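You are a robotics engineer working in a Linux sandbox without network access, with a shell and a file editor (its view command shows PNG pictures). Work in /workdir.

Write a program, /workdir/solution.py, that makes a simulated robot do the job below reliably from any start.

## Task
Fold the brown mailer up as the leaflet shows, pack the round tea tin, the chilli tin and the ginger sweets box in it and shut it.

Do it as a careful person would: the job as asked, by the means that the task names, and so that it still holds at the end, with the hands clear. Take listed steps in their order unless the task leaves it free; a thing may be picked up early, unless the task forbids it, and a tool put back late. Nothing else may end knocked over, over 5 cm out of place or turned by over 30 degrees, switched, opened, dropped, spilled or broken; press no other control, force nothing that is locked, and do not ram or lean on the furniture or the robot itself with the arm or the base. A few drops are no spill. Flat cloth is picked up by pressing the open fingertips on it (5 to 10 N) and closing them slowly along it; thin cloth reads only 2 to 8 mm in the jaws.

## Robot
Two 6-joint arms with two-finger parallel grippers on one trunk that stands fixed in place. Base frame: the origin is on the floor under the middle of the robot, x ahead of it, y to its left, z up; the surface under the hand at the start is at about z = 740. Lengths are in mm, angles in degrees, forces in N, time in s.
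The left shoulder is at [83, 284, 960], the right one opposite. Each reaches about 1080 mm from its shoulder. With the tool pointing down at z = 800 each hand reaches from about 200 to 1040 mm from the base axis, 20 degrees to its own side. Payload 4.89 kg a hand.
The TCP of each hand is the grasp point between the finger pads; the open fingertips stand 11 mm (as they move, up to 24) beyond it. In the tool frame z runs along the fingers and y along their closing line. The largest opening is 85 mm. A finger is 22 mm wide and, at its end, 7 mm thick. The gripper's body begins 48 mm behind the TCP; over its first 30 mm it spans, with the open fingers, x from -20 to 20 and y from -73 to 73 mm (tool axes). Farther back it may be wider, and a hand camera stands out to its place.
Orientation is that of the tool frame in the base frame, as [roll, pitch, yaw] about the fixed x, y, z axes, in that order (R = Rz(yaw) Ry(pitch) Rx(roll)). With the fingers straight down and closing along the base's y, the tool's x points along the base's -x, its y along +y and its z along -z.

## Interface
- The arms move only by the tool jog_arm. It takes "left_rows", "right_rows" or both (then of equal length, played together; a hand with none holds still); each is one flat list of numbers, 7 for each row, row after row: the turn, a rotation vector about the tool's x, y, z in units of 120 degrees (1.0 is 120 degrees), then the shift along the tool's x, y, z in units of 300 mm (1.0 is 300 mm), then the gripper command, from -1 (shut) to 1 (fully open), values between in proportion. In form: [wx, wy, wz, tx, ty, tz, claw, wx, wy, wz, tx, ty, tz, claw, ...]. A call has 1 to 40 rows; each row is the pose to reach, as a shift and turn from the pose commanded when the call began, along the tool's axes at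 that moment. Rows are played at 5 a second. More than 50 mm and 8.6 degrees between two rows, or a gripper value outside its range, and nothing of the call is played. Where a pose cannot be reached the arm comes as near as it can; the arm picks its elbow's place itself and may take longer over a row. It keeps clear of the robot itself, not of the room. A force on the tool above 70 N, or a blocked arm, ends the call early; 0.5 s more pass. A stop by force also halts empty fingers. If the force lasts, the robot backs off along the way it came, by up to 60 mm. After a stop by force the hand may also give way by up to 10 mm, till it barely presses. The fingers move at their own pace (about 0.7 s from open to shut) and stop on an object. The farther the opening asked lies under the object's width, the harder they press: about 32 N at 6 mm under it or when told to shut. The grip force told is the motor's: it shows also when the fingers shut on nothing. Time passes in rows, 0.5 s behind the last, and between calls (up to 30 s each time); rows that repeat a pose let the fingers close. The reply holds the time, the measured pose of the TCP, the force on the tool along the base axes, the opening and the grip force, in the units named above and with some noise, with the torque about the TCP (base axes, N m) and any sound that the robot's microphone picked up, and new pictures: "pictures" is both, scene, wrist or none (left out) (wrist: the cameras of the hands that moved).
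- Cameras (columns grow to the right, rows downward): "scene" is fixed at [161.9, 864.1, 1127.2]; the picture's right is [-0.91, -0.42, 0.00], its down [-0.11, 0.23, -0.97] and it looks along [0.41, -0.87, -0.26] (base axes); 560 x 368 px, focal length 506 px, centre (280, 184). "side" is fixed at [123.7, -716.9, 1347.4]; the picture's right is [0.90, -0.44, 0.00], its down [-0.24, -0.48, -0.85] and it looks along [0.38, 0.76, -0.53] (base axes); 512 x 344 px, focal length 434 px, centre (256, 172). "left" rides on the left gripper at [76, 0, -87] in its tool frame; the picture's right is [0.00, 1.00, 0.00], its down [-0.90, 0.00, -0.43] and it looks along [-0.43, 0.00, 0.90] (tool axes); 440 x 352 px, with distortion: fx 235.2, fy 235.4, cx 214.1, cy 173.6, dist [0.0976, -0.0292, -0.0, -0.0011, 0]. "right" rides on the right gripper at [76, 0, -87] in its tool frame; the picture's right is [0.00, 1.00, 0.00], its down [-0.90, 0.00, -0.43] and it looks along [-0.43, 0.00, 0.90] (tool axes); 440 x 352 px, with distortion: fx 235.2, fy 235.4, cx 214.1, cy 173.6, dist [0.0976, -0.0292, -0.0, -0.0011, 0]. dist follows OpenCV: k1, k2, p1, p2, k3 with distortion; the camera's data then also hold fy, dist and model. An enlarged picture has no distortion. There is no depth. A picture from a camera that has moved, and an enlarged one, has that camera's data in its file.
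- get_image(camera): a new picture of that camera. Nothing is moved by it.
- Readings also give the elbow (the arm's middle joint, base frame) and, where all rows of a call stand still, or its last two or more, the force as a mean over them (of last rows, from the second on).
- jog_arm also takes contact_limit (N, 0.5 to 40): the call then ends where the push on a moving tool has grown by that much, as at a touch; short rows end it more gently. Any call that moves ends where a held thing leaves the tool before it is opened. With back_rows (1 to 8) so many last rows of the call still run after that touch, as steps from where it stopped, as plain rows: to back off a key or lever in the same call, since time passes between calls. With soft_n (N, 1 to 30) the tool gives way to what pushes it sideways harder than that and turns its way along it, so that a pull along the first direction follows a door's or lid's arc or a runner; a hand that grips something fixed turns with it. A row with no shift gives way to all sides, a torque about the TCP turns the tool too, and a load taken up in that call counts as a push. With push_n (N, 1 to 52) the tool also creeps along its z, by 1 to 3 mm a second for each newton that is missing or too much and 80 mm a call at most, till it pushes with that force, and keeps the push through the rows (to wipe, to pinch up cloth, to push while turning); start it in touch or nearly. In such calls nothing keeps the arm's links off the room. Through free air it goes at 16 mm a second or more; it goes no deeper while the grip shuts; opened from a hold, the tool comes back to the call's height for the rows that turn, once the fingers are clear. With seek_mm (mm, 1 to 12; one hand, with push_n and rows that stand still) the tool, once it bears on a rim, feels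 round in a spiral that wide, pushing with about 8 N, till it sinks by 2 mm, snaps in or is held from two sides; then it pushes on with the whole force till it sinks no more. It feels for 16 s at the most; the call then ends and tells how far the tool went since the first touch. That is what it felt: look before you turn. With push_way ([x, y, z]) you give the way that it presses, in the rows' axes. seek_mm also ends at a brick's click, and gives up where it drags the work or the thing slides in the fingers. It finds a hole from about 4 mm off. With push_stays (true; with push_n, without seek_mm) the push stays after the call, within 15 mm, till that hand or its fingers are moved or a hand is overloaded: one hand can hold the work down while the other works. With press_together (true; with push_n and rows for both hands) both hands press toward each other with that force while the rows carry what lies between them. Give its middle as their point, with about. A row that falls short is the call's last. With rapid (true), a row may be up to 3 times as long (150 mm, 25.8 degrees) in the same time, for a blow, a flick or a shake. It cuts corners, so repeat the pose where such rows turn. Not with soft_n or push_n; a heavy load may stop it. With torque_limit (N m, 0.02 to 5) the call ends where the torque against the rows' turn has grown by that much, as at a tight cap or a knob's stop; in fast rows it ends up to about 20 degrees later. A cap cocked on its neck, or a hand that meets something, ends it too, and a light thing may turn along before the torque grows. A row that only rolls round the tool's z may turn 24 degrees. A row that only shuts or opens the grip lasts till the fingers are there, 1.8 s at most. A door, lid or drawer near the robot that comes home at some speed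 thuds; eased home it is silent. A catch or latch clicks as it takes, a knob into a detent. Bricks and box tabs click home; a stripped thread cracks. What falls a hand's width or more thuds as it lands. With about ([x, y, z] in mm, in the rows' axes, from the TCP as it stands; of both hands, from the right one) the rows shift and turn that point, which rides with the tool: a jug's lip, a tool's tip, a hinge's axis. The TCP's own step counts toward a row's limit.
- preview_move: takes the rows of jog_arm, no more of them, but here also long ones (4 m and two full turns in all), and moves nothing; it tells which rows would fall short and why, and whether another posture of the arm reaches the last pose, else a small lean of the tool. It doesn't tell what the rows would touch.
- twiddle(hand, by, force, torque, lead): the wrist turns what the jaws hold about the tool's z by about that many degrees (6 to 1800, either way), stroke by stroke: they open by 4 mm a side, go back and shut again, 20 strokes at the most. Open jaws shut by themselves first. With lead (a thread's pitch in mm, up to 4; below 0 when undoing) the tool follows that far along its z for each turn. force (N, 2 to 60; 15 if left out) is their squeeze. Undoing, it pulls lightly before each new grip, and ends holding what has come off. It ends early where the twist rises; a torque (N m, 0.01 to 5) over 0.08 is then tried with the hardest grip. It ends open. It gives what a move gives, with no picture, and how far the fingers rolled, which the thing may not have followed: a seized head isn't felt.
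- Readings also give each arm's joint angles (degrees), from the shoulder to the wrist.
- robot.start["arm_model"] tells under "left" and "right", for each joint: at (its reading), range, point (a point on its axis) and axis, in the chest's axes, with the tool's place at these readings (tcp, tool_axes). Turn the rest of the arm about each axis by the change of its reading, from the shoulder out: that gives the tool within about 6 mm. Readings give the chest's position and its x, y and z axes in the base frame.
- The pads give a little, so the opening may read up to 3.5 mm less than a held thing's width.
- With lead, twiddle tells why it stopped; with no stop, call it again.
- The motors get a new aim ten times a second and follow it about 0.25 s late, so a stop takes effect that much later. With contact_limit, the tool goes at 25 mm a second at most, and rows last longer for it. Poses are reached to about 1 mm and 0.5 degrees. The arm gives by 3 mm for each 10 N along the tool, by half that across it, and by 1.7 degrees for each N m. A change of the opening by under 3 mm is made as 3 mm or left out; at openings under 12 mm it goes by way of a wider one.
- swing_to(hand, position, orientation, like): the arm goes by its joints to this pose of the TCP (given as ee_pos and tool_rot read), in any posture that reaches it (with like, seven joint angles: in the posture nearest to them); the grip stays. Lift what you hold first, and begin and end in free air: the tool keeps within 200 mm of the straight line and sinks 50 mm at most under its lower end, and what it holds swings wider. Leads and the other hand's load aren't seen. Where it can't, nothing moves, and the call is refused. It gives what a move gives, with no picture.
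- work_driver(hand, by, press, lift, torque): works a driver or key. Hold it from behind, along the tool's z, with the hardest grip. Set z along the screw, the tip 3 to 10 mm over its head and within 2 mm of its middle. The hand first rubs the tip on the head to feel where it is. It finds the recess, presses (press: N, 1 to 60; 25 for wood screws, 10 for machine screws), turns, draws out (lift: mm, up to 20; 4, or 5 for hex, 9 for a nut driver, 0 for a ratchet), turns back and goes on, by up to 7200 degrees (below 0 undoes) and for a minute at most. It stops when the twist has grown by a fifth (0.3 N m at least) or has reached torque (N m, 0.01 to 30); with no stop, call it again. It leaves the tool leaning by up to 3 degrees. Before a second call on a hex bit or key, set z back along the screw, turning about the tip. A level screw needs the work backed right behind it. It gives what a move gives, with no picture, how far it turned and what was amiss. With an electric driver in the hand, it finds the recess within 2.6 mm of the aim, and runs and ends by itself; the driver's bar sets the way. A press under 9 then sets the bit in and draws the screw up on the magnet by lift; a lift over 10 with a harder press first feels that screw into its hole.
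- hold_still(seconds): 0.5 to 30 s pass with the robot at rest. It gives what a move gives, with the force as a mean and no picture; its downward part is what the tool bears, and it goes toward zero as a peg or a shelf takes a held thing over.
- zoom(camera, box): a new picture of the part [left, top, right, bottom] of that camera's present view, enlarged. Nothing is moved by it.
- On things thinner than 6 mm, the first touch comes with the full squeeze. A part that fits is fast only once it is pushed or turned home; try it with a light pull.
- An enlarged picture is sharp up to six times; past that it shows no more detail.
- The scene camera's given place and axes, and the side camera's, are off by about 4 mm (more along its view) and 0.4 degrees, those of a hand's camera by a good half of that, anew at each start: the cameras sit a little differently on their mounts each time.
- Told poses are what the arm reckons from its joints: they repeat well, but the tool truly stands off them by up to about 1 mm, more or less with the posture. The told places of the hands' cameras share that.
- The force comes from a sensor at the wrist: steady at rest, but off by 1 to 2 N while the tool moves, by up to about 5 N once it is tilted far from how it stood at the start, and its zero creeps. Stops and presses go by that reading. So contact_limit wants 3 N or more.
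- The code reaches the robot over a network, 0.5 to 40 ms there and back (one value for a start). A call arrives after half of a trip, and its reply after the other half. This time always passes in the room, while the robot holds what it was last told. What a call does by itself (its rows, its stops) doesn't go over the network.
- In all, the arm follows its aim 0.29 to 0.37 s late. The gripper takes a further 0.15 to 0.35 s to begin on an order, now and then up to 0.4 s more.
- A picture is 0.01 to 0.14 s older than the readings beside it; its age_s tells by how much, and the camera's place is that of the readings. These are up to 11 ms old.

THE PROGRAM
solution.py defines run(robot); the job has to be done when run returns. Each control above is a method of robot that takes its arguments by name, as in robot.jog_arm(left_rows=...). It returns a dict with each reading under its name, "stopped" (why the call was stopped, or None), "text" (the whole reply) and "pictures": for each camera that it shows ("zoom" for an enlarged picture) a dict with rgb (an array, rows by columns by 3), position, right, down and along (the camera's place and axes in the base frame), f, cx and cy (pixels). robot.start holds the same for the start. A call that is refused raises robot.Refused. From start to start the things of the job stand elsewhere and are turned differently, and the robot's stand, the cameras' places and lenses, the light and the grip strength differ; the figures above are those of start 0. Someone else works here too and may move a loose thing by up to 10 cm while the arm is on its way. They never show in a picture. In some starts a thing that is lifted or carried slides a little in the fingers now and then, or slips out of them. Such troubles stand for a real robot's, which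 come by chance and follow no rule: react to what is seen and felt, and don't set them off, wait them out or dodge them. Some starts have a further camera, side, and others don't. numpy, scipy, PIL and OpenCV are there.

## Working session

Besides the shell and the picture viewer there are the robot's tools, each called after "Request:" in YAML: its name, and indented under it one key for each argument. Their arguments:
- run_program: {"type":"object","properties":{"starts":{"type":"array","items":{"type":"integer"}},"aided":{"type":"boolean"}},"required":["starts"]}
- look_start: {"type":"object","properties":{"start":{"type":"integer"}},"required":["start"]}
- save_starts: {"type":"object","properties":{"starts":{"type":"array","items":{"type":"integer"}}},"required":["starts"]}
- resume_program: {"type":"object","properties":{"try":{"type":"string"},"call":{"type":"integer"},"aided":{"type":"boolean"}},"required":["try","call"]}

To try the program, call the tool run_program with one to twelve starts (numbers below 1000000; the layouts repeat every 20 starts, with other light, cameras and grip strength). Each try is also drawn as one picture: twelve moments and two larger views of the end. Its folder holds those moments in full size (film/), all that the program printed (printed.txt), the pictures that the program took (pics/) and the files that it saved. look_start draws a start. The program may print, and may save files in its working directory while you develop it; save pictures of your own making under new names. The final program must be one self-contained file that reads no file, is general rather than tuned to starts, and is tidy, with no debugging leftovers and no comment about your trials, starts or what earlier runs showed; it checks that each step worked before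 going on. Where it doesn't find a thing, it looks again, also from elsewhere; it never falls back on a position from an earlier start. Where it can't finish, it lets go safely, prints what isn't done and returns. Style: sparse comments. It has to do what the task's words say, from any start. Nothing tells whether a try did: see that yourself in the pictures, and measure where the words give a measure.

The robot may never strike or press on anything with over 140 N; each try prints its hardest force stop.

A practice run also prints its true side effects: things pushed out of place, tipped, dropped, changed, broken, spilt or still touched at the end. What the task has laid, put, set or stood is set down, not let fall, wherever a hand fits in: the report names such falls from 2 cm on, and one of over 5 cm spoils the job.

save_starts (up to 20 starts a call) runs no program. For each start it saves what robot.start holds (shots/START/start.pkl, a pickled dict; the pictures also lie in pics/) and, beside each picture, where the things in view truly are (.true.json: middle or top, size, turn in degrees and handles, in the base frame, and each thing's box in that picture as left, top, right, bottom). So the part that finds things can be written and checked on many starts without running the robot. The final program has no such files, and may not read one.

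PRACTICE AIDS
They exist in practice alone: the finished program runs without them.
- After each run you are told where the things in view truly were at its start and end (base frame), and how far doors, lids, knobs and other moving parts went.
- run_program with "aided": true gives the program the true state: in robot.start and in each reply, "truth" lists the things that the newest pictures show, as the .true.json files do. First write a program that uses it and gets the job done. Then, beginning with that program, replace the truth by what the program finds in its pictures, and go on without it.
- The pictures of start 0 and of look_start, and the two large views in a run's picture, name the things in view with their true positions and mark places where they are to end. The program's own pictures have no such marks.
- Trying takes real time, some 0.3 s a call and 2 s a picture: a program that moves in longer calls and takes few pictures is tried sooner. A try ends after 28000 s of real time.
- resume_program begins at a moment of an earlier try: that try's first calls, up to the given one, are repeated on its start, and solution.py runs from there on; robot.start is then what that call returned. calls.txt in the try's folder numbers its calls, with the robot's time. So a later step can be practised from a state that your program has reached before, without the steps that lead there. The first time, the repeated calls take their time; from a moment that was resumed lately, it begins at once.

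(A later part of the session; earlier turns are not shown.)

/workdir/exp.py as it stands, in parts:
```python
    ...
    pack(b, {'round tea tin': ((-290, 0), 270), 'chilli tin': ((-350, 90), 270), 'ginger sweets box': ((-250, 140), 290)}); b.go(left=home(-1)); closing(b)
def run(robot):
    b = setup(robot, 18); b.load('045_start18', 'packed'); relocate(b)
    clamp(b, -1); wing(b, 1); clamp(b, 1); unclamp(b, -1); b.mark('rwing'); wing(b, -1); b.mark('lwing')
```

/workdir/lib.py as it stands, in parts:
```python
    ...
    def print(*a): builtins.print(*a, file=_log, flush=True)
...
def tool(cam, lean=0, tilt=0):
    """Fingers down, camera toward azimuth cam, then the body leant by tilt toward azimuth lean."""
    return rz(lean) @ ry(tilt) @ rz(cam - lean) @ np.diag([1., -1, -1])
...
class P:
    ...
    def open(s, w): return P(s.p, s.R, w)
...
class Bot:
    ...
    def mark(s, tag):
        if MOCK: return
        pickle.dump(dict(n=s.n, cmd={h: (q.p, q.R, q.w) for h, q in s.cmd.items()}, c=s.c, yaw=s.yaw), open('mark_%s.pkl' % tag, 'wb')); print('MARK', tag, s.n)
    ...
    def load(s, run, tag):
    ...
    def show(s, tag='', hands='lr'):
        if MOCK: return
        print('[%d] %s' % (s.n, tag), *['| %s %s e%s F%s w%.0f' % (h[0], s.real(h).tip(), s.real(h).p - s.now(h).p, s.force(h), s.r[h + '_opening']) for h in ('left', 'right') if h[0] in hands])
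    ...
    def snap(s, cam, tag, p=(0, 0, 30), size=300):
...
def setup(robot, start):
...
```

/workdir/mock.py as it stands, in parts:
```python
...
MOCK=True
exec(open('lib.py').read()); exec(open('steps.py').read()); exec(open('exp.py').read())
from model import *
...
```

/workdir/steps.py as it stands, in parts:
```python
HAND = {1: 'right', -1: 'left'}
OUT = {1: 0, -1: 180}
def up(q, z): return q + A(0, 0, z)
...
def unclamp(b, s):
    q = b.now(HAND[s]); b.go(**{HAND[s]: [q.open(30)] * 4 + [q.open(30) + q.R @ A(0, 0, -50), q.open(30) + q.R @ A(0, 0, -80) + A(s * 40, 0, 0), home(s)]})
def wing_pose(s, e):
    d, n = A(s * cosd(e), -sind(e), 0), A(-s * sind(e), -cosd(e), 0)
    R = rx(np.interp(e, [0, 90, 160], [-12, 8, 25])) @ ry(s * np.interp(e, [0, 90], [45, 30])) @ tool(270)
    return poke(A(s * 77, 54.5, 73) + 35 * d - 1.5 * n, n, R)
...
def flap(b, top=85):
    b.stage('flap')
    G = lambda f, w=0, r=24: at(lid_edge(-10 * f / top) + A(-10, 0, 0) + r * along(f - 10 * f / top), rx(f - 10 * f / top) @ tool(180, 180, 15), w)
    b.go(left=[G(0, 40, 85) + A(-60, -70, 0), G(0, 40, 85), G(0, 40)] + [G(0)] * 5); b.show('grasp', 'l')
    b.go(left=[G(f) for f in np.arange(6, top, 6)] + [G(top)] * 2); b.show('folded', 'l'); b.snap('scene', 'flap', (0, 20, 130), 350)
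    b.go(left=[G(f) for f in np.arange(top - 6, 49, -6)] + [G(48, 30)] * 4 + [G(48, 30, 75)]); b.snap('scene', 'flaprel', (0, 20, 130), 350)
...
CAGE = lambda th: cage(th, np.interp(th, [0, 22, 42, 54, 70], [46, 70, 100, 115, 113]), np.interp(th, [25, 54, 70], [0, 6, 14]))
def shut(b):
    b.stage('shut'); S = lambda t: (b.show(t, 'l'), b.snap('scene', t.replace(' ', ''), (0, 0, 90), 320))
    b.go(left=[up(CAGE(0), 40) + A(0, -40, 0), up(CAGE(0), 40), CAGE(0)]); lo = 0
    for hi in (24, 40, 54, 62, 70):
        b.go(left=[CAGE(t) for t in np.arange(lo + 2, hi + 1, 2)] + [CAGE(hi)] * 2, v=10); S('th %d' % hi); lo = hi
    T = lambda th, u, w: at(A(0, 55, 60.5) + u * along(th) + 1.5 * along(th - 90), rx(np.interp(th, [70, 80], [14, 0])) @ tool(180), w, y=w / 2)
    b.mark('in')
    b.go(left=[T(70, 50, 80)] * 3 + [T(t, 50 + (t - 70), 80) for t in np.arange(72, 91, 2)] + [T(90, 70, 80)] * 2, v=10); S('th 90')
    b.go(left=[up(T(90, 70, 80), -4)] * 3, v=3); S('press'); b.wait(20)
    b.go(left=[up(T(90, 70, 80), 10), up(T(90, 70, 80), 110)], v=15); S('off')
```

Request:
resume_program:
  try: "045_start18"
  call: 193
  aided: true

```text
start 18: the program ran to its end; ended at 565 s after 28 calls; force stops 0; side effects: parcel right side is still touched; parcel right inner is still touched; picture: runs/047_start18/film.png
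truly, at the start (base frame, mm): brown mailer middle [460.0, -147.0, 741.0], turned -88.0 degrees; round tea tin middle [468.0, 153.0, 751.0], turned 128.0 degrees; brown mailer inside top [464.0, -147.0, 743.0], turned -88.0 degrees; chilli tin middle [572.0, 208.0, 752.0], turned 128.0 degrees; ginger sweets box middle [619.0, 106.0, 750.0], turned -68.0 degrees; brown mailer right back ear middle [546.0, -253.0, 741.0], turned to 0.0 degrees (shut 90.0, open 0.0); brown mailer right lid wing middle [629.0, -240.0, 741.0], turned to 0.0 degrees (shut 90.0, open 0.0); brown mailer right outer wall middle [464.0, -265.0, 741.0], turned to -0.0 degrees (shut 90.0, open 0.0); brown mailer right wall top middle [465.0, -298.0, 741.0], turned to 0.0 degrees (shut 90.0, open 0.0); brown mailer right inner wall middle [467.0, -330.0, 741.0], turned to 0.0 degrees (shut 90.0, open 0.0); brown mailer back wall middle [543.0, -144.0, 741.0], turned to -0.0 degrees (shut 90.0, open 0.0); brown mailer lid middle [625.0, -141.0, 741.0], turned to -0.0 degrees (shut 90.0, open 0.0); brown mailer right front ear middle [382.0, -259.0, 741.0], turned to -0.0 degrees (shut 90.0, open 0.0); brown mailer tuck flap middle [703.0, -138.0, 741.0], turned to -0.0 degrees (shut 90.0, open 0.0); brown mailer front wall middle [377.0, -150.0, 741.0], turned to 0.0 degrees (shut 90.0, open 0.0); mailer leaflet middle [864.0, -226.0, 873.0], turned -85.0 degrees
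truly, at the end (base frame, mm): brown mailer middle [480.0, -143.0, 742.0], turned -90.0 degrees; round tea tin middle [501.0, -98.0, 754.0], turned 131.0 degrees; brown mailer inside top [484.0, -143.0, 743.0], turned -90.0 degrees; chilli tin middle [467.0, -130.0, 755.0], turned 128.0 degrees; ginger sweets box middle [478.0, -190.0, 753.0], turned -1.0 degrees; brown mailer right wall top middle [479.0, -228.0, 800.0], turned to 93.2 degrees (shut 90.0, open 0.0); brown mailer right front ear middle [449.0, -228.0, 770.0], turned to 89.5 degrees (shut 90.0, open 0.0); brown mailer right outer wall middle [479.0, -231.0, 771.0], turned to 89.7 degrees (shut 90.0, open 0.0); brown mailer right inner wall middle [479.0, -224.0, 771.0], turned to 87.3 degrees (shut 90.0, open 0.0); brown mailer right lid wing middle [514.0, -218.0, 854.0], turned to 94.4 degrees (shut 90.0, open 0.0); brown mailer front wall middle [425.0, -142.0, 771.0], turned to 89.7 degrees (shut 90.0, open 0.0); brown mailer back wall middle [534.0, -143.0, 771.0], turned to 89.4 degrees (shut 90.0, open 0.0); brown mailer lid middle [536.0, -143.0, 853.0], turned to -1.4 degrees (shut 90.0, open 0.0); brown mailer left inner wall middle [480.0, -61.0, 772.0], turned to 91.4 degrees (shut 90.0, open 0.0); brown mailer left wall top middle [480.0, -57.0, 801.0], turned to 87.9 degrees (shut 90.0, open 0.0); brown mailer tuck flap middle [539.0, -143.0, 931.0], turned to 0.0 degrees (shut 90.0, open 0.0)
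truly, parts that move: brown mailer right back ear turns from 90 (shut) to 0 (open) degrees: 0 at the start, 0 to 0 on the way, 0 at the end; brown mailer right lid wing turns from 90 (shut) to 0 (open) degrees: 0 at the start, 0 to 159.1 on the way, 94.4 at the end; brown mailer right outer wall turns from 90 (shut) to 0 (open) degrees: -0 at the start, -0 to 90.2 on the way, 89.7 at the end; brown mailer right wall top turns from 90 (shut) to 0 (open) degrees: 0 at the start, 0 to 93.2 on the way, 93.2 at the end; brown mailer right inner wall turns from 90 (shut) to 0 (open) degrees: 0 at the start, 0 to 87.3 on the way, 87.3 at the end; brown mailer back wall turns from 90 (shut) to 0 (open) degrees: -0 at the start, -0 to 91.3 on the way, 89.4 at the end; brown mailer lid turns from 90 (shut) to 0 (open) degrees: -0 at the start, -1.9 to 4.1 on the way, -1.4 at the end; brown mailer right front ear turns from 90 (shut) to 0 (open) degrees: -0 at the start, -0 to 89.5 on the way, 89.5 at the end
```

```bash
cd /workdir && ./L && ./M 4 0.6
```

```text
/workdir/runs/047_start18
   <194 loc> box [1.0 1.0 1.0 0.0 0.0], Lback ear 90, Linner 91, Louter 90, Ltop 88, Rinner 86, Router 90, Rtop 93
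[195] clamp | l [-84.9 -21.7 39.8] e[-0.2 0.3 0.1] F[-0.8 0.0 1.5] w10
-- wing+1 t=495
[197] wing 35 | l [-85.2 -23.0 40.2] e[-0.5 -1.0 0.5] F[-2.2 -1.4 1.7] w10 | r [113.5 45.4 78.4] e[0.3 0.1 0.5] F[2.3 2.6 1.6] w0
   <198 wing> box [-0.0 -1.0 2.0 0.0 0.0], back 91, front 90, Rlid wing 18
[199] wing 85 | l [-85.2 -22.7 40.2] e[-0.5 -0.7 0.5] F[-2.8 -1.0 1.0] w10 | r [90.1 20.4 77.5] e[0.1 -0.1 -0.2] F[2.5 1.2 1.4] w0
   <200 wing> lid 4, Rlid wing 81
[201] wing 125 | l [-85.3 -22.4 39.9] e[-0.5 -0.4 0.2] F[-3.5 0.5 1.0] w10 | r [66.9 19.1 79.1] e[0.4 -0.1 -0.2] F[3.5 -1.0 0.6] w0
   <202 wing> lid 1, Rlid wing 122
[203] wing 165 | l [-85.0 -22.3 39.9] e[-0.2 -0.3 0.2] F[-2.0 1.7 0.7] w10 | r [45.8 34.2 81.0] e[-0.3 -0.4 0.4] F[2.4 -2.4 0.5] w0
   <204 wing> box [0.0 1.0 2.0 1.0 0.0], back 90, lid -2, Rlid wing 159
   <207 wingrel> 
[208] clamp | r [84.8 -21.6 40.0] e[0.2 0.3 0.2] F[1.9 -0.0 -0.5] w10
MARK rwing 209
-- wing-1 t=536
[211] wing 35 | l [-114.1 44.8 78.7] e[-0.9 -0.6 0.9] F[-2.9 2.4 -1.6] w0 | r [84.8 -22.5 40.0] e[0.3 -0.6 0.2] F[1.9 -3.2 -0.7] w10
   <212 wing> box [-0.0 -1.0 2.0 1.0 0.0], back 91, Llid wing 18, Rlid wing 94
[213] wing 85 | l [-90.7 20.0 78.5] e[-0.6 -0.6 0.9] F[-3.0 1.7 -0.9] w0 | r [84.8 -22.2 40.0] e[0.2 -0.3 0.2] F[2.0 -3.3 0.4] w10
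   <214 wing> Llid wing 81, lid 4
[215] wing 125 | l [-67.2 18.7 80.1] e[-0.7 -0.4 0.8] F[-3.5 1.0 -0.8] w0 | r [85.2 -21.8 40.0] e[0.5 0.1 0.2] F[2.6 -0.7 -0.5] w10
   <216 wing> box [0.0 1.0 2.0 0.0 0.0], Llid wing 121, lid 1
[217] wing 165 | l [-46.2 33.4 80.7] e[0.0 -1.3 0.1] F[-2.5 -0.8 0.1] w0 | r [84.8 -21.8 40.0] e[0.2 0.1 0.2] F[1.0 -0.0 -0.4] w10
   <218 wing> Llid wing 159, lid -1
   <221 wingrel> back 89
MARK lwing 221
```

View /workdir/v/m.png

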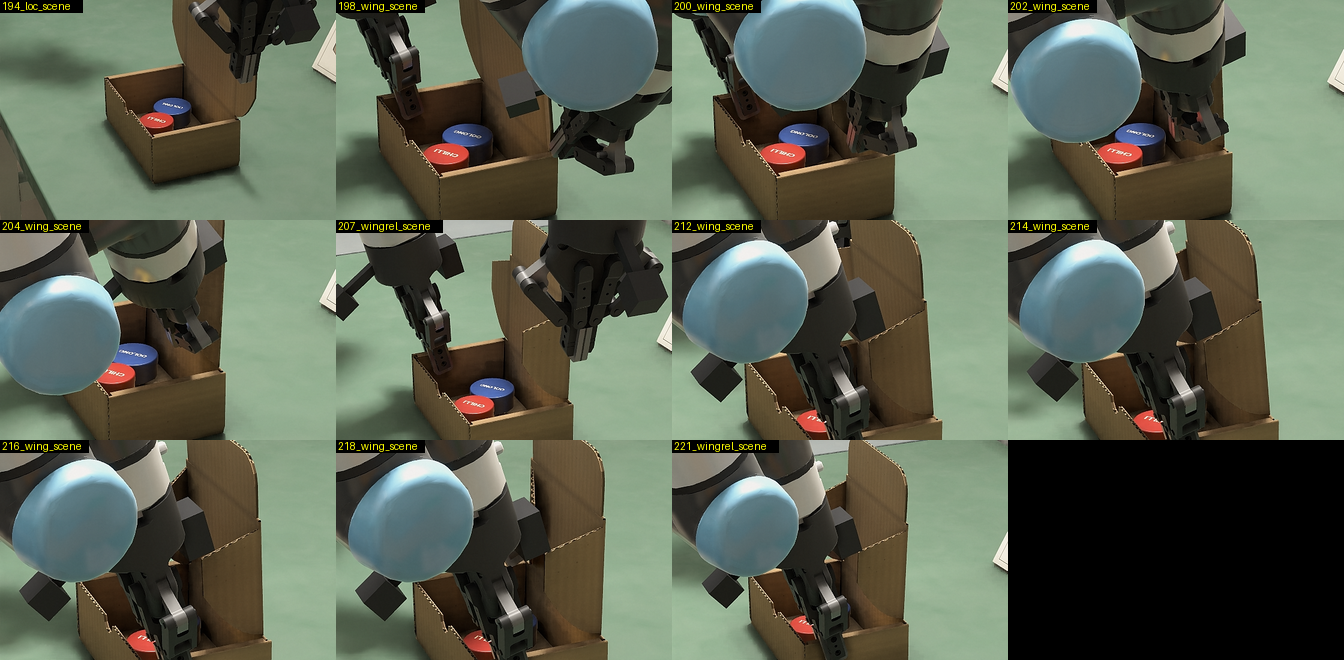

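```bash
cd /workdir && python3 - <<'E'
s=open('steps.py').read()
s=s.replace('''def wing_pose(s, e):''','''def bear(b, s, y=20, z=52):
    H = lambda z: at((s * 86, y, z), tool(270, OUT[s], 35), 16, y=s * 8)
    b.go(**{HAND[s]: [H(120) + A(s * 40, 0, 0), H(68) + A(s * 3, 0, 0)]}); b.go(**{HAND[s]: [H(62), H(z), H(z), H(z)]}, v=5); b.show('bear', HAND[s][0])
def wing_pose(s, e):''')
s=s.replace('''    b.go(left=[up(CAGE(0), 40) + A(0, -40, 0), up(CAGE(0), 40), CAGE(0)]); lo = 0''','''    b.go(left=[up(CAGE(0), 40) + A(0, -40, 0), up(CAGE(0), 40), CAGE(0)]); lo = 0; S('th 0')''')
s=s.replace("S = lambda t: (b.show(t, 'l'), b.snap('scene', t.replace(' ', ''), (0, 0, 90), 320))","S = lambda t: (b.show(t), b.snap('side' if 'side' in b.fixed else 'scene', t.replace(' ', ''), (0, 0, 90), 320))")
open('steps.py','w').write(s)
s=open('exp.py').read()
s=s[:s.index('def run(robot):')]+'''def run(robot):
    b = setup(robot, 18); b.load('047_start18', 'lwing'); print(b.fixed.keys())
    flap(b); unclamp(b, 1); b.snap('scene', 'free', (0, 0, 90), 320); bear(b, 1); b.mark('flap'); shut(b)
'''
open('exp.py','w').write(s)
E
python3 - <<'E'
import pickle
for s in range(20):
    d=pickle.load(open('/workdir/shots/%d/start.pkl'%s,'rb')); print(s,{k:tuple(int(x) for x in p['position']) for k,p in d['pictures'].items() if k in('scene','side')})
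E
```

```text
0 {'scene': (161, 864, 1127), 'side': (123, -716, 1347)}
1 {'scene': (247, -851, 1114), 'side': (200, 739, 1347)}
2 {'scene': (225, -820, 1044), 'side': (-193, 859, 1498)}
3 {'scene': (284, -897, 1103), 'side': (21, 532, 1363)}
4 {'scene': (196, 826, 1156), 'side': (715, 409, 1605)}
5 {'scene': (174, -785, 1231), 'side': (217, -1101, 2110)}
6 {'scene': (132, 833, 1171), 'side': (-291, -1211, 1749)}
7 {'scene': (174, -822, 1255), 'side': (76, -1213, 2007)}
8 {'scene': (111, 687, 1088), 'side': (-19, -915, 1705)}
9 {'scene': (307, -915, 1105), 'side': (211, 663, 1360)}
10 {'scene': (77, 794, 1112), 'side': (49, -719, 1372)}
11 {'scene': (259, -854, 1206), 'side': (-361, -962, 1930)}
12 {'scene': (45, -959, 1264), 'side': (7, -1594, 1737)}
13 {'scene': (67, -847, 1057), 'side': (92, 566, 1362)}
14 {'scene': (42, -903, 1268), 'side': (239, 874, 1500)}
15 {'scene': (132, -1249, 1357), 'side': (71, 267, 1614)}
16 {'scene': (148, -964, 1149), 'side': (52, 791, 1469)}
17 {'scene': (290, -946, 1235), 'side': (32, 264, 1609)}
18 {'scene': (86, -1161, 1342), 'side': (-22, 853, 1580)}
19 {'scene': (443, 679, 1106), 'side': (198, -727, 1524)}
```

Request:
resume_program:
  try: "047_start18"
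  call: 221
  aided: true

```text
start 18: the program ran to its end; ended at 633 s after 28 calls; force stops 0; side effects: parcel right roll is still touched; picture: runs/048_start18/film.png
truly, at the start (base frame, mm): brown mailer middle [460.0, -147.0, 741.0], turned -88.0 degrees; round tea tin middle [468.0, 153.0, 751.0], turned 128.0 degrees; brown mailer inside top [464.0, -147.0, 743.0], turned -88.0 degrees; chilli tin middle [572.0, 208.0, 752.0], turned 128.0 degrees; ginger sweets box middle [619.0, 106.0, 750.0], turned -68.0 degrees; brown mailer right back ear middle [546.0, -253.0, 741.0], turned to 0.0 degrees (shut 90.0, open 0.0); brown mailer right lid wing middle [629.0, -240.0, 741.0], turned to 0.0 degrees (shut 90.0, open 0.0); brown mailer right outer wall middle [464.0, -265.0, 741.0], turned to -0.0 degrees (shut 90.0, open 0.0); brown mailer right wall top middle [465.0, -298.0, 741.0], turned to 0.0 degrees (shut 90.0, open 0.0); brown mailer right inner wall middle [467.0, -330.0, 741.0], turned to 0.0 degrees (shut 90.0, open 0.0); brown mailer back wall middle [543.0, -144.0, 741.0], turned to -0.0 degrees (shut 90.0, open 0.0); brown mailer lid middle [625.0, -141.0, 741.0], turned to -0.0 degrees (shut 90.0, open 0.0); brown mailer right front ear middle [382.0, -259.0, 741.0], turned to -0.0 degrees (shut 90.0, open 0.0); brown mailer tuck flap middle [703.0, -138.0, 741.0], turned to -0.0 degrees (shut 90.0, open 0.0); brown mailer front wall middle [377.0, -150.0, 741.0], turned to 0.0 degrees (shut 90.0, open 0.0); mailer leaflet middle [864.0, -226.0, 873.0], turned -85.0 degrees
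truly, at the end (base frame, mm): brown mailer middle [481.0, -142.0, 741.0], turned -90.0 degrees; round tea tin middle [502.0, -98.0, 754.0], turned 131.0 degrees; brown mailer inside top [485.0, -142.0, 743.0], turned -90.0 degrees; chilli tin middle [468.0, -130.0, 755.0], turned 128.0 degrees; ginger sweets box middle [479.0, -190.0, 753.0], turned -1.0 degrees; brown mailer right wall top middle [480.0, -227.0, 800.0], turned to 92.0 degrees (shut 90.0, open 0.0); brown mailer right outer wall middle [480.0, -230.0, 771.0], turned to 90.4 degrees (shut 90.0, open 0.0); brown mailer right lid wing middle [481.0, -218.0, 777.0], turned to 94.3 degrees (shut 90.0, open 0.0); brown mailer right inner wall middle [480.0, -223.0, 771.0], turned to 87.3 degrees (shut 90.0, open 0.0); brown mailer lid middle [481.0, -142.0, 798.0], turned to 91.3 degrees (shut 90.0, open 0.0); brown mailer back wall middle [534.0, -142.0, 771.0], turned to 91.2 degrees (shut 90.0, open 0.0); brown mailer tuck flap middle [429.0, -142.0, 770.0], turned to 88.3 degrees (shut 90.0, open 0.0); brown mailer front wall middle [426.0, -142.0, 771.0], turned to 89.2 degrees (shut 90.0, open 0.0); brown mailer left wall top middle [481.0, -57.0, 801.0], turned to 87.8 degrees (shut 90.0, open 0.0); brown mailer left lid wing middle [482.0, -67.0, 777.0], turned to 94.5 degrees (shut 90.0, open 0.0); brown mailer left front ear middle [450.0, -57.0, 770.0], turned to 89.5 degrees (shut 90.0, open 0.0)
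truly, parts that move: brown mailer right back ear turns from 90 (shut) to 0 (open) degrees: 0 at the start, 0 to 90 on the way, 90 at the end; brown mailer right lid wing turns from 90 (shut) to 0 (open) degrees: 0 at the start, 0 to 159.1 on the way, 94.3 at the end; brown mailer right outer wall turns from 90 (shut) to 0 (open) degrees: -0 at the start, -0 to 90.4 on the way, 90.4 at the end; brown mailer right wall top turns from 90 (shut) to 0 (open) degrees: 0 at the start, 0 to 93.2 on the way, 92 at the end; brown mailer right inner wall turns from 90 (shut) to 0 (open) degrees: 0 at the start, 0 to 87.4 on the way, 87.3 at the end; brown mailer back wall turns from 90 (shut) to 0 (open) degrees: -0 at the start, -0 to 91.3 on the way, 91.2 at the end; brown mailer lid turns from 90 (shut) to 0 (open) degrees: -0 at the start, -5.5 to 91.3 on the way, 91.3 at the end; brown mailer right front ear turns from 90 (shut) to 0 (open) degrees: -0 at the start, -0 to -0 on the way, -0 at the end
```

```bash
cd /workdir && ./L && ./M 4 0.6
```

```text
/workdir/runs/048_start18
dict_keys(['scene', 'side'])
-- flap t=565
[222] grasp | l [-10.3 55.0 188.5] e[-0.2 0.0 -0.2] F[-0.7 0.1 -0.1] w3
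[223] folded | l [-10.2 49.0 171.0] e[-0.2 -1.0 1.6] F[-4.4 -0.5 3.2] w3
   <224 flap> box [0.0 1.0 1.0 0.0 0.0], back 88, front 90, Linner 91, Llid wing 94, Ltop 88, lid -6, Rinner 87, Rlid wing 94, Router 90, Rtop 93, tuck flap 82
   <226 flaprel> lid -1, tuck flap 41
   <228 free> Lback ear 90, Louter 90
[230] bear | r [92.7 20.3 54.9] e[0.4 0.2 7.2] F[1.2 -4.6 23.9] w18
MARK flap 230
-- shut t=589
[231] th 0 | l [-0.4 54.0 186.6] e[-0.3 -0.5 -0.2] F[-0.6 0.0 1.1] w40 | r [92.7 20.4 54.9] e[0.4 0.3 7.2] F[1.2 -3.6 23.6] w18
   <232 th0> back 90, lid 3, Rback ear 90, tuck flap 46
[233] th 24 | l [-0.1 1.5 155.0] e[-0.0 -1.1 1.3] F[0.4 0.2 2.3] w40 | r [92.7 20.6 54.9] e[0.4 0.5 7.2] F[1.0 -3.5 24.2] w18
   <234 th24> lid 25, tuck flap 65
[235] th 40 | l [-0.0 -15.0 122.5] e[-0.0 -1.2 1.9] F[-1.2 -2.4 4.5] w40 | r [92.7 20.6 55.0] e[0.4 0.6 7.3] F[1.8 -1.6 22.6] w18
   <236 th40> lid 41, tuck flap 91
[237] th 54 | l [-0.1 -16.6 95.7] e[-0.1 -1.7 0.8] F[0.8 -4.4 3.8] w44 | r [92.6 20.8 55.0] e[0.3 0.7 7.3] F[1.4 -0.9 22.4] w18
   <238 th54> lid 57, tuck flap 109
[239] th 62 | l [0.0 -19.2 85.0] e[0.1 -2.0 1.1] F[-1.5 -3.9 2.7] w49 | r [92.5 20.9 55.0] e[0.2 0.8 7.3] F[1.7 -0.4 22.4] w18
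   <240 th62> lid 64, tuck flap 107
[241] th 70 | l [-0.2 -18.7 72.9] e[-0.1 -1.5 0.4] F[-1.1 -4.0 2.2] w52 | r [92.5 21.0 55.0] e[0.2 0.9 7.3] F[1.3 -0.6 22.1] w18
   <242 th70> lid 73
MARK in 242
[243] th 90 | l [-0.0 -55.0 64.0] e[0.0 0.0 1.7] F[-0.8 2.0 2.8] w81 | r [92.5 21.1 54.9] e[0.2 1.0 7.2] F[1.3 -0.7 22.6] w18
   <244 th90> lid 87, tuck flap 92
[245] press | l [-0.0 -55.2 59.3] e[-0.0 -0.2 1.0] F[-0.5 1.3 2.2] w81 | r [92.5 21.1 55.0] e[0.2 1.0 7.3] F[1.4 -0.9 22.8] w18
   <246 press> lid 91, tuck flap 88
[248] off | l [-0.1 -55.6 172.4] e[-0.1 -0.6 0.3] F[-0.1 -0.2 -0.2] w80 | r [92.4 21.1 54.9] e[0.1 1.0 7.2] F[1.1 0.3 22.0] w18
   <249 off> 
```

View /workdir/v/m.png

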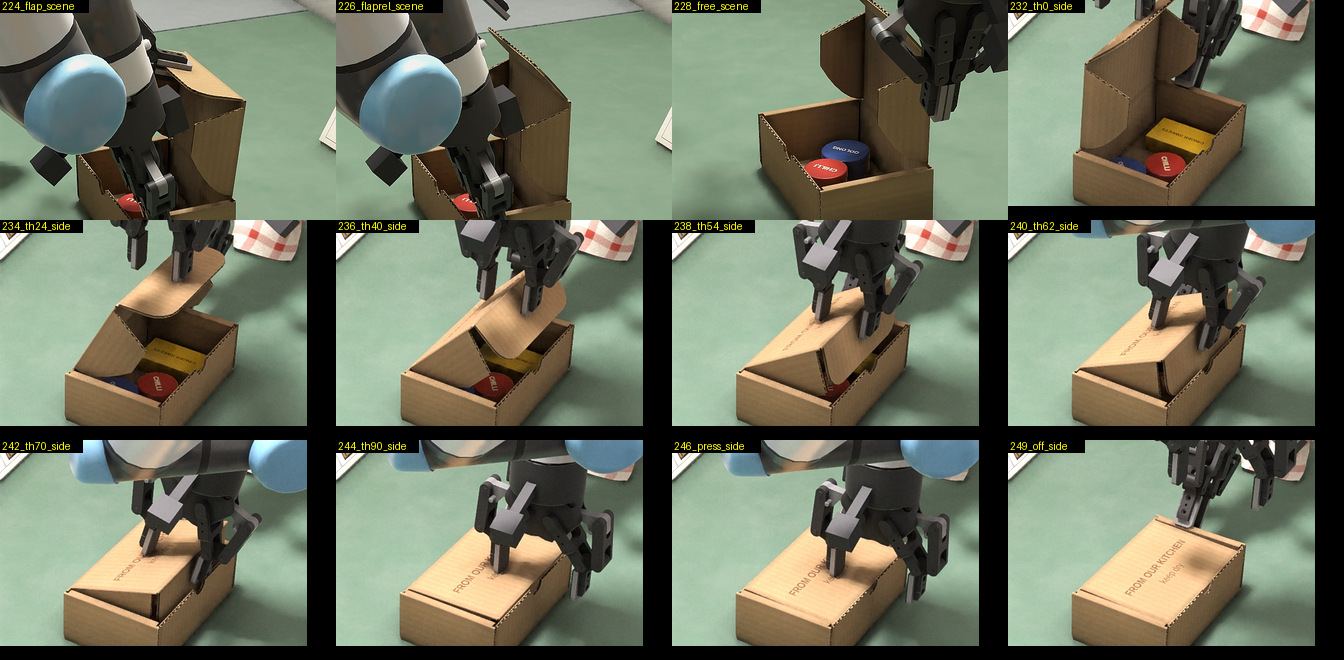

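```bash
cd /workdir && for r in 024 025 026 027 032; do echo "== $r"; sed -n '/^def run/,$p' runs/${r}_start*/exp.py | cut -c1-240 | head -14; done; echo; cat runs/027_start18/log.txt | cut -c1-200; cat lay.py; cat model.py
```

```text
== 024
def run(robot):
    b = setup(robot, 18); whole(b)
== 025
def run(robot):
    b = setup(robot, 18)
    b.go(left=home(-1), right=home(1))
    H = lambda z: at((10, 95, z), tool(225, 135, 44), 0, y=6.5)
    b.go(left=[H(90), H(14)]); b.go(left=H(-7), v=5)
    for name, R, kw in (('back', tool(0), dict(y=-6.5)), ('side', tool(270), dict(x=-11)), ('sidelean', tool(270, 90, 4), dict(x=-11))):
        F = lambda y, z: at((22, y, z), R, 0, **kw)
        b.go(right=[F(-122, 60), F(-122, 10)])
        o = []
        for z in (3, 2, 1, 0, -1, -2, -3):
            b.go(right=[F(-122, z)] * 3, v=5); o.append('%.1f/%.1f' % (b.real('right').tip(**kw)[2], b.force('right')[2]))
        print(name, 'down', *o)
        for z in (1, 0, -1.5):
            b.go(right=[F(-122, 5), F(-117, z)], v=5); o = []
== 026
def run(robot):
    b = setup(robot, 18)
    b.go(left=home(-1), right=home(1))
    H = lambda z: at((10, 95, z), tool(225, 135, 44), 0, y=6.5)
    b.go(left=[H(90), H(14)]); b.go(left=H(-9), v=5)
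    for name, R, w, kw in (('side', tool(270), 0, dict(x=-11)), ('pad', tool(0, 270, 4), 85, dict(y=42.5))):
        F = lambda y, z: at((25, y, z), R, w, **kw)
        b.go(right=[F(-119, 60), F(-119, 10)])
        z0 = 2.5 - feel(b, 'right', F(-119, 2.5), A(0, 0, -1), k=3.3); b.go(right=F(-119, 2))
        for z in (1.8, 1.1, 0.3):
            y0 = -116 + feel(b, 'right', F(-116, z0 + z), A(0, 1, 0), k=2.5)
            arc = lambda a, pre: F(y0 + 166.7 - (166.7 - pre) * cosd(a), z0 + z + (166.7 - pre) * sind(a))
            b.go(right=[arc(a, 2.5 + a / 8) for a in np.arange(0, 9, 1)] + [arc(8, 3.5)] * 2); b.show('%s %.1f' % (name, z), 'r'); b.snap('scene', name, (0, -30, 10), 300)
            b.go(right=[arc(a, 2.5) for a in (6, 4, 2, 1)] + [F(-117, 4)])
== 027
def run(robot):
    b = setup(robot, 18); whole(b)
== 032
def run(robot):
    b = setup(robot, 18); b.load('027_start18', 'back')
    overfold(b); b.mark('walls')
    grip_front(b); carry(b, (450, -100), -90); drop_front(b); b.mark('carried')
    relocate(b)
    b.stage('hold'); press(b, 1, (172, 0), 25, 72, z=-8); b.go(left=home(-1)); ears(b, -1); unpress(b, 1); b.go(right=home(1), left=home(-1)); b.mark('lears')
    relocate(b)
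    b.stage('hold'); press(b, -1, (-50, -9), 22, z=-8); ears(b, 1); b.mark('rears')
    square(b, 1); b.mark('sq'); lift_side(b, 1); b.mark('rlift'); roll(b, 1)

-- pin t=4
   feel: cmd 4.0 f 4.1 -> 2.8, real 1.9
   feel: cmd 8.0 f 3.3 -> 6.7, real 6.1
-- lift t=18
[12] up | l [18.6 94.6 6.1] e[0.1 2.8 9.6] F[-1.7 -0.8 20.4] w0 | r [35.4 40.2 153.8] e[0.4 0.1 1.8] F[-0.1 -3.6 3.2] w50
   <14 rest> box [0.3 7.0 24.0] yaw -0 tilt 24, back 24, front 16, Router 2
-- regrasp t=27
[16] grasp | l [18.7 94.6 6.1] e[0.2 2.9 9.6] F[-2.3 -1.4 20.6] w0 | r [35.3 18.3 137.7] e[0.3 -0.8 0.9] F[0.0 -2.3 0.8] w3
[17] 92 | l [18.7 94.6 6.0] e[0.2 2.9 9.5] F[-1.1 -2.3 20.8] w0 | r [35.3 65.4 143.7] e[0.3 -0.1 5.4] F[1.4 -1.7 12.9] w3
-- unpin t=33
[18] unpinned | l [-229.9 -9.9 220.3] e[0.1 -0.1 0.3] F[-0.3 0.8 -0.5] w0 | r [35.3 65.9 143.8] e[0.3 0.5 5.5] F[1.7 -0.7 12.8] w3
-- over t=38
[19] a 136 | r [35.0 153.4 103.9] e[-0.0 1.1 2.8] F[-1.2 3.0 9.0] w3
   <20 over> box [0.4 92.0 39.0] yaw -0 tilt 136, back 136, front -8, Router -1
[21] back | r [35.6 22.7 143.1] e[0.5 0.2 -0.3] F[0.1 -0.4 -0.9] w3
-- lay t=43
[22] flat | r [34.8 -51.2 36.5] e[-0.2 0.7 1.2] F[0.3 -0.8 2.7] w3
[23] flat | r [34.9 -53.0 36.6] e[-0.1 0.8 1.3] F[0.3 0.6 3.2] w3
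   <24 flat> box [0.0 1.0 1.0] yaw -0 tilt 0, back 60, front 89
MARK back 24
-- backpush t=48
   <29 behind> box [-1.0 27.1 2.0] yaw 2 tilt 0, back 119, Lfront ear -2, Llid wing -6, Ltop 1, lid -2
[30] top | l [-130.1 0.6 7.2] e[0.0 0.7 7.1] F[-2.0 -2.7 18.9] w62 | r [30.0 18.3 38.1] e[0.0 5.3 8.2] F[0.4 10.6 17.0] w0
[31] held | l [-130.1 0.7 7.1] e[0.0 0.8 7.0] F[-1.5 -2.6 18.8] w62 | r [29.9 13.9 32.3] e[-0.1 1.2 2.4] F[-0.2 3.4 4.9] w0
   <32 bover> box [1.6 17.0 2.0] yaw -2 tilt 0, back 153, front 45, Lback ear -46, Lfront ear -2, Llid wing 1, Ltop 1, lid 6, Rback ear -46
-- frontpush t=98
[34] top | l [-129.8 0.8 7.4] e[0.4 0.8 7.3] F[-1.0 -1.7 18.1] w62 | r [29.7 -12.8 30.4] e[-0.2 0.0 0.2] F[-0.1 -0.4 0.1] w0
[35] held | l [-129.8 1.0 7.4] e[0.4 1.0 7.3] F[-0.8 -1.3 17.9] w62 | r [29.7 -12.9 30.4] e[-0.2 -0.1 0.2] F[-0.0 -0.4 0.0] w0
   <36 fover> box [1.7 18.0 2.0] yaw -2 tilt 0, back 92, front 45, Lback ear -25, Lfront ear -2, Llid wing 1, Ltop 1, lid 2
   <39 walls> box [1.7 18.0 2.0] yaw -2 tilt 0, front 45, Lback ear -25, Lfront ear -2, Llid wing 1, Ltop 1, lid 2
MARK walls 39
[40] grip | r [35.3 -53.4 35.1] e[0.2 0.7 -0.4] F[-0.0 -0.2 -0.1] w0
-- carry t=144
MARK carried 42
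   <43 loc> box [48.0 22.0 1.0] yaw 1 tilt 0, back 91, front 38, Lback ear -25, Lfront ear -2, Llid wing 1, Ltop 1, lid 1
-- hold t=150
-- ear-1+1 t=155
[48] ear | l [-56.5 34.2 13.2] e[-0.0 0.2 -0.2] F[-1.5 0.5 0.3] w0 | r [131.1 0.7 6.8] e[0.9 0.7 6.8] F[0.4 -1.7 22.5] w62
   <49 ear> box [1.0 -0.0 1.0] yaw 0 tilt 0, back 91, Lback ear -27, Llid wing 1, Ltop 1, Rback ear -25, Rtop 1
   <51 earrel> box [1.0 -0.0 1.0] yaw 0 tilt 0, Lback ear -27, Llid wing 1, Ltop 1, Rback ear -25, Rtop 1
-- ear-1-1 t=169
[53] ear | l [-56.1 -32.2 9.3] e[0.6 0.9 -0.6] F[-0.6 -0.5 -0.3] w0 | r [131.1 0.7 6.7] e[0.9 0.7 6.7] F[0.4 -1.3 22.2] w62
   <54 ear> box [1.0 -0.0 1.0] yaw 0 tilt 0, back 91, front 27, Lback ear -27, Lfront ear -2, Ltop 1, Rback ear -25, Rtop 1
   <56 earrel> box [1.0 -0.0 1.0] yaw 0 tilt 0, Lfront ear -2, Llid wing 1, Ltop 1, Rback ear -25, Rtop 1
MARK lears 58
   <59 loc> box [1.0 -0.0 2.0] yaw 0 tilt 0, Lback ear -27, Llid wing 1, Ltop 1, Rback ear -25, Rtop 1
-- hold t=184
-- ear+1+1 t=188
[63] ear | l [-40.7 -7.6 6.7] e[-0.8 1.4 9.6] F[-7.5 -3.5 22.9] w0 | r [56.9 34.3 13.8] e[0.3 0.3 0.4] F[0.7 -0.9 -0.3] w0
   <64 ear> box [-2.0 0.0 1.0] yaw -2 tilt 0, back 90, front 27, Lback ear -23, Lfront ear -2, Ltop 1, lid -1, Rback ear -25, Rtop 1
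   <66 earrel> box [-2.0 1.0 1.0] yaw -2 tilt 0, back 90, front 27, Lback ear -23, Lfront ear -2, Ltop 1, lid -1, Rback ear -25, Rtop 1
-- ear+1-1 t=202
[68] ear | l [-40.2 -7.3 6.7] e[-0.4 1.7 9.6] F[-5.1 -3.3 22.8] w0 | r [56.5 -31.5 10.3] e[-0.1 1.6 0.4] F[0.4 0.1 0.3] w0
   <69 ear> box [-2.0 1.0 1.0] yaw -2 tilt 0, back 90, front 27, Lback ear -23, Lfront ear -1, Ltop 1, lid -1, Rback ear -25, Rfront ear -2, Rtop 1
   <71 earrel> box [-2.0 1.0 1.0] yaw -2 tilt 0, back 90, front 27, Lback ear -23, Lfront ear -1, Llid wing 1, Ltop 1, lid -1, Rtop 1
MARK rears 71
import json,glob,pickle,numpy as np,cv2
def truth(s):
    T={}
    for f in glob.glob(f'/workdir/shots/{s}/pics/*.true.json'):
        for t in json.load(open(f))['things']: T[t['name']]=t
    return T
def frame(T):
    c=np.array(T['brown mailer']['centre']); y=T['brown mailer']['yaw']
    return c, y+180*round((-90-y)/180)
HALF=[(0,-112.7),(85,-112.7),(85,-110.7),(110,-108.7),(134.7,-94.7),(134.7,-57),(88,-57),(88,-55.3),(147.3,-55.3),(154,-51),(211,-48.3),(211,-38),(213.7,-38),(213.7,-19),(211,-19),(211,19),(213.7,19),(213.7,38),(211,38),(211,48.3),(154,51),(147.3,55.3),(88,55.3),(88,57),(134.7,57),(134.7,94.7),(110,108.7),(85,110.7),(77,116),(126.7,160),(126.7,193.5),(77,210.5),(72.3,217.3),(72.3,255),(60,270),(0,270)]
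OUT=np.array(HALF+[(-x,y) for x,y in HALF[::-1]])
if __name__=='__main__':
    k=0.38; W,H=int(1150*k),int(950*k); im=np.full((H*5,W*4,3),255,np.uint8)
    for s in range(20):
        T=truth(s); c,yaw=frame(T); o=np.array([(s%4)*W,(s//4)*H])
        px=lambda p:(o+np.stack([(400-np.asarray(p)[...,1])*k,(950-np.asarray(p)[...,0])*k],-1)).astype(np.int32)
        R=lambda a:np.array([[np.cos(np.radians(a)),-np.sin(np.radians(a))],[np.sin(np.radians(a)),np.cos(np.radians(a))]])
        cv2.rectangle(im,tuple(o),tuple(o+(W,H)),(200,200,200))
        cv2.polylines(im,[px(c[:2]+OUT@R(yaw).T)],True,(0,80,160))
        for n,t in T.items():
            if n.startswith('brown') or 'size' not in t or 'centre' not in t: continue
            b=np.array([(-1,-1),(1,-1),(1,1),(-1,1)])*np.array(t['size'][:2])/2
            cv2.polylines(im,[px(np.array(t['centre'][:2])+b@R(t['yaw']).T)],True,{'round tea tin':(255,0,0),'chilli tin':(0,0,255),'ginger sweets box':(0,200,200)}.get(n,(0,0,0)))
        cv2.circle(im,tuple(px((60,-420))),int(60*k),(90,90,90)); cv2.circle(im,tuple(px((0,0))),int(100*k),(90,90,90))
        cv2.putText(im,'%d (%.0f,%.0f) %.0f'%(s,c[0],c[1],yaw),tuple(o+(4,14)),0,.45,(0,0,0))
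    cv2.imwrite('v/m.png',im)
import numpy as np, pickle, cv2
from scipy.spatial.transform import Rotation as Rot
from kin import *
from lay import truth, frame
def _m(p, s): return [(s * x, y) for x, y in p]
def rect(x0, x1, y0, y1): return [(x0, y0), (x1, y0), (x1, y1), (x0, y1)]
EAR = [(85, 57), (134.7, 57), (134.7, 94.7), (110, 108.7), (85, 110.7)]
PAN = {'base': (None, None, None, rect(-88, 88, -54, 54)),
       'front': ('base', (0, -54), (-1, 0), rect(-85, 85, -112.7, -54)), 'back': ('base', (0, 54), (1, 0), rect(-85, 85, 54, 113)),
       'lid': ('back', (0, 113), (1, 0), rect(-77, 77, 113, 217.3)), 'flap': ('lid', (0, 217.3), (1, 0), [(-72.3, 217.3), (72.3, 217.3), (72.3, 255), (60, 270), (-60, 270), (-72.3, 255)])}
for n, s in (('R', 1), ('L', -1)):
    PAN[n + 'fe'] = ('front', (s * 85, 0), (0, -s), [(s * x, -y) for x, y in EAR]); PAN[n + 'be'] = ('back', (s * 85, 0), (0, -s), _m(EAR, s))
    PAN[n + 'wing'] = ('lid', (s * 77, 0), (0, -s), _m([(77, 116), (105, 130), (126.7, 160), (126.7, 193.5), (77, 210.5)], s))
    PAN[n + 'out'] = ('base', (s * 88, 0), (0, -s), _m(rect(88, 147.3, -55.3, 55.3), s)); PAN[n + 'top'] = (n + 'out', (s * 147.3, 0), (0, -s), _m(rect(147.3, 154, -52, 52), s))
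    PAN[n + 'in'] = (n + 'top', (s * 154, 0), (0, -s), _m([(154, -51), (212, -48.3), (212, 48.3), (154, 51)], s))
def poses(a):
    T = {'base': (np.eye(3), np.zeros(3))}
    for k, (par, p, ax, _) in PAN.items():
        if par is None: continue
        R = Rot.from_rotvec(np.array([*ax, 0.]) * np.radians(a.get(k, 0))).as_matrix(); p = np.array([*p, 1.5]); R0, t0 = T[par]
        T[k] = (R0 @ R, t0 + R0 @ (p - R @ p))
    return T
def polyd(U, poly):
    a = np.array(poly, float); b = np.roll(a, -1, 0); v = b - a; d = U[:, None] - a
    k = np.clip((d * v).sum(-1) / (v * v).sum(-1), 0, 1); dist = np.linalg.norm(d - k[..., None] * v, axis=-1).min(1)
    cr = v[:, 0] * d[..., 1] - v[:, 1] * d[..., 0]
    return np.where((cr >= 0).all(1) | (cr <= 0).all(1), 0, dist)
def clear(q, a, skip=(), lim=12):
    X = q.p + cloud(int(round(q.w / 2) * 2)) @ q.R.T; o = {'table': X[:, 2].min()}
    for k, (R, t) in poses(a).items():
        if k in skip: continue
        U = (X - t) @ R; m = np.abs(U[:, 2] - 1.5) < lim + 2
        if m.any(): o[k] = np.hypot(polyd(U[m, :2], PAN[k][3]), U[m, 2] - 1.5).min() - 1.5
    return {k: round(float(v), 1) for k, v in o.items() if v < lim}
def draw(items, out='/workdir/v/m.png', k=1.3):
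    rows = []
    for qs, a in items:
        views = []
        for ax in (((1, 0, 0), (0, 0, 1)), ((0, 1, 0), (0, 0, 1)), ((1, 0, 0), (0, 1, 0))):
            im = np.full((int(300 * k), int(450 * k), 3), 255, np.uint8); B = np.array(ax, float); o = (225, 280 if ax[1][2] else 150)
            px = lambda X: ((X @ B.T * (1, -1) + o) * k).astype(np.int32)
            for q in qs:
                for p in px(q.p + cloud(int(round(q.w / 2) * 2)) @ q.R.T): cv2.circle(im, tuple(p), 1, (120, 120, 120))
            for n, (R, t) in poses(a).items(): cv2.polylines(im, [px(np.c_[PAN[n][3], np.full(len(PAN[n][3]), 1.5)] @ R.T + t)], True, (0, 80, 200), 1)
            views.append(im)
        rows.append(np.hstack(views))
    cv2.imwrite(out, np.vstack(rows))
class Mock:
    states = None
    class Refused(Exception): pass
    def __init__(s, start, leaf=None, every=2):
        s.start = d = pickle.load(open('/workdir/shots/%d/start.pkl' % start, 'rb')); s.arm = {h: Arm(d, h) for h in ('left', 'right')}
        s.q = {h: a.q0.copy() for h, a in s.arm.items()}; s.w = {h: 85 for h in s.q}; s.tag = ''; s.worst = {}; s.t = 0; s.every = every
        s.cmd = {h: (np.array(d[h + '_ee_pos']), Rot.from_euler('xyz', d[h + '_tool_rot'], degrees=True).as_matrix()) for h in s.q}
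        s.leaf = leaf; s.g = {h: geom(s.arm[h], s.q[h], 85) for h in s.q}
    def note(s, k, v, what=''):
        w = s.worst.setdefault(s.tag, {})
        if k not in w or v < w[k][0]: w[k] = (v, what)
    def reply(s):
        r = dict(stopped=None, text='', time=s.t)
        for h, (p, R) in s.cmd.items():
            r.update({h + '_ee_pos': p, h + '_tool_rot': Rot.from_matrix(R).as_euler('xyz', degrees=True), h + '_opening': max(s.w[h], 3), h + '_force': [0, 0, 0], h + '_moment': [0, 0, 0], h + '_finger_force': 30, h + '_joint angles': list(np.insert(s.q[h], 2, 0))})
        return r
    def hold_still(s, seconds): s.t += seconds; return s.reply()
    def jog_arm(s, left_rows=None, right_rows=None, **kw):
        rows = {h: np.reshape(r, (-1, 7)) for h, r in (('left', left_rows), ('right', right_rows)) if r is not None}; c0 = dict(s.cmd); n = len(next(iter(rows.values())))
        for i in range(n):
            for h, r in rows.items():
                p, R = c0[h]; s.cmd[h] = (p + R @ r[i, 3:6] * 300, R @ Rot.from_rotvec(r[i, :3] * 120, degrees=True).as_matrix()); s.w[h] = (r[i, 6] + 1) * 42.5
            if i % s.every and i < n - 1: continue
            for h in rows:
                q0 = s.q[h]; s.q[h], e = s.arm[h].ik(*s.cmd[h], q0); q = s.q[h]; s.g[h] = g = geom(s.arm[h], q, s.w[h]); rng = s.arm[h].rng
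                s.note('ik', -e, h[0]); m = np.minimum(q - rng[:, 0], rng[:, 1] - q); s.note('lim', m.min(), h[0] + str(m.argmin()))
                s.note('elb', q[2], h[0]); s.note('w2', min(abs(q[4]), 180 - abs(q[4])), h[0])
                d = selfdist(g); s.note('self', d[0], h[0] + ':' + d[1] + '/' + d[2])
                caps = np.vstack([np.c_[np.linspace(c[0], c[1], 5), np.full(5, c[2])] for k, c in g[0].items() if k in ('w1', 'w2', 'w2b', 'fore')] + [np.c_[g[1][::3], np.zeros(len(g[1][::3]))]])
                s.note('trunk', (np.hypot(caps[:, 0], caps[:, 1]) - caps[:, 3]).min(), h[0]); s.note('table', (caps[:, 2] - caps[:, 3])[:20].min() - 740, h[0])
                if s.leaf is not None:
                    u, z = caps[:, 0] - s.leaf, caps[:, 2] - 740; t = np.clip(u * .454 + z * .891, 0, 297)
                    s.note('leaf', (np.hypot(u - t * .454, z - t * .891) * np.where((u * .891 - z * .454 > 0) & (t < 297), -1, 1) - caps[:, 3]).min(), h[0])
            st = s.states(s.tag) if s.states else None
            for h in rows if st else ():
                for k, v in clear(s.bot.Lc(s.P(*s.cmd[h], s.w[h])), st[0], st[1], 6).items(): s.note('hit ' + k, v, h[0] + str(s.bot.Lc(s.P(*s.cmd[h], s.w[h])).tip().round()))
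            d = pairdist(s.g['left'], s.g['right']); s.note('pair', d[0], d[1] + '/' + d[2])
        s.t += n * .2 + .5
        return s.reply()
    def report(s, all=False):
        LIM = dict(ik=-1, lim=8, elb=25, w2=20, self=50, trunk=170, table=30, leaf=25, pair=45)
        for tag, w in s.worst.items():
            o = ['%s %.0f %s' % (k, *v) for k, v in w.items() if v[0] < LIM.get(k, 3) or all and k in ('pair', 'trunk', 'leaf')]
            if o: print('   %-10s' % tag, ' | '.join(o))
```

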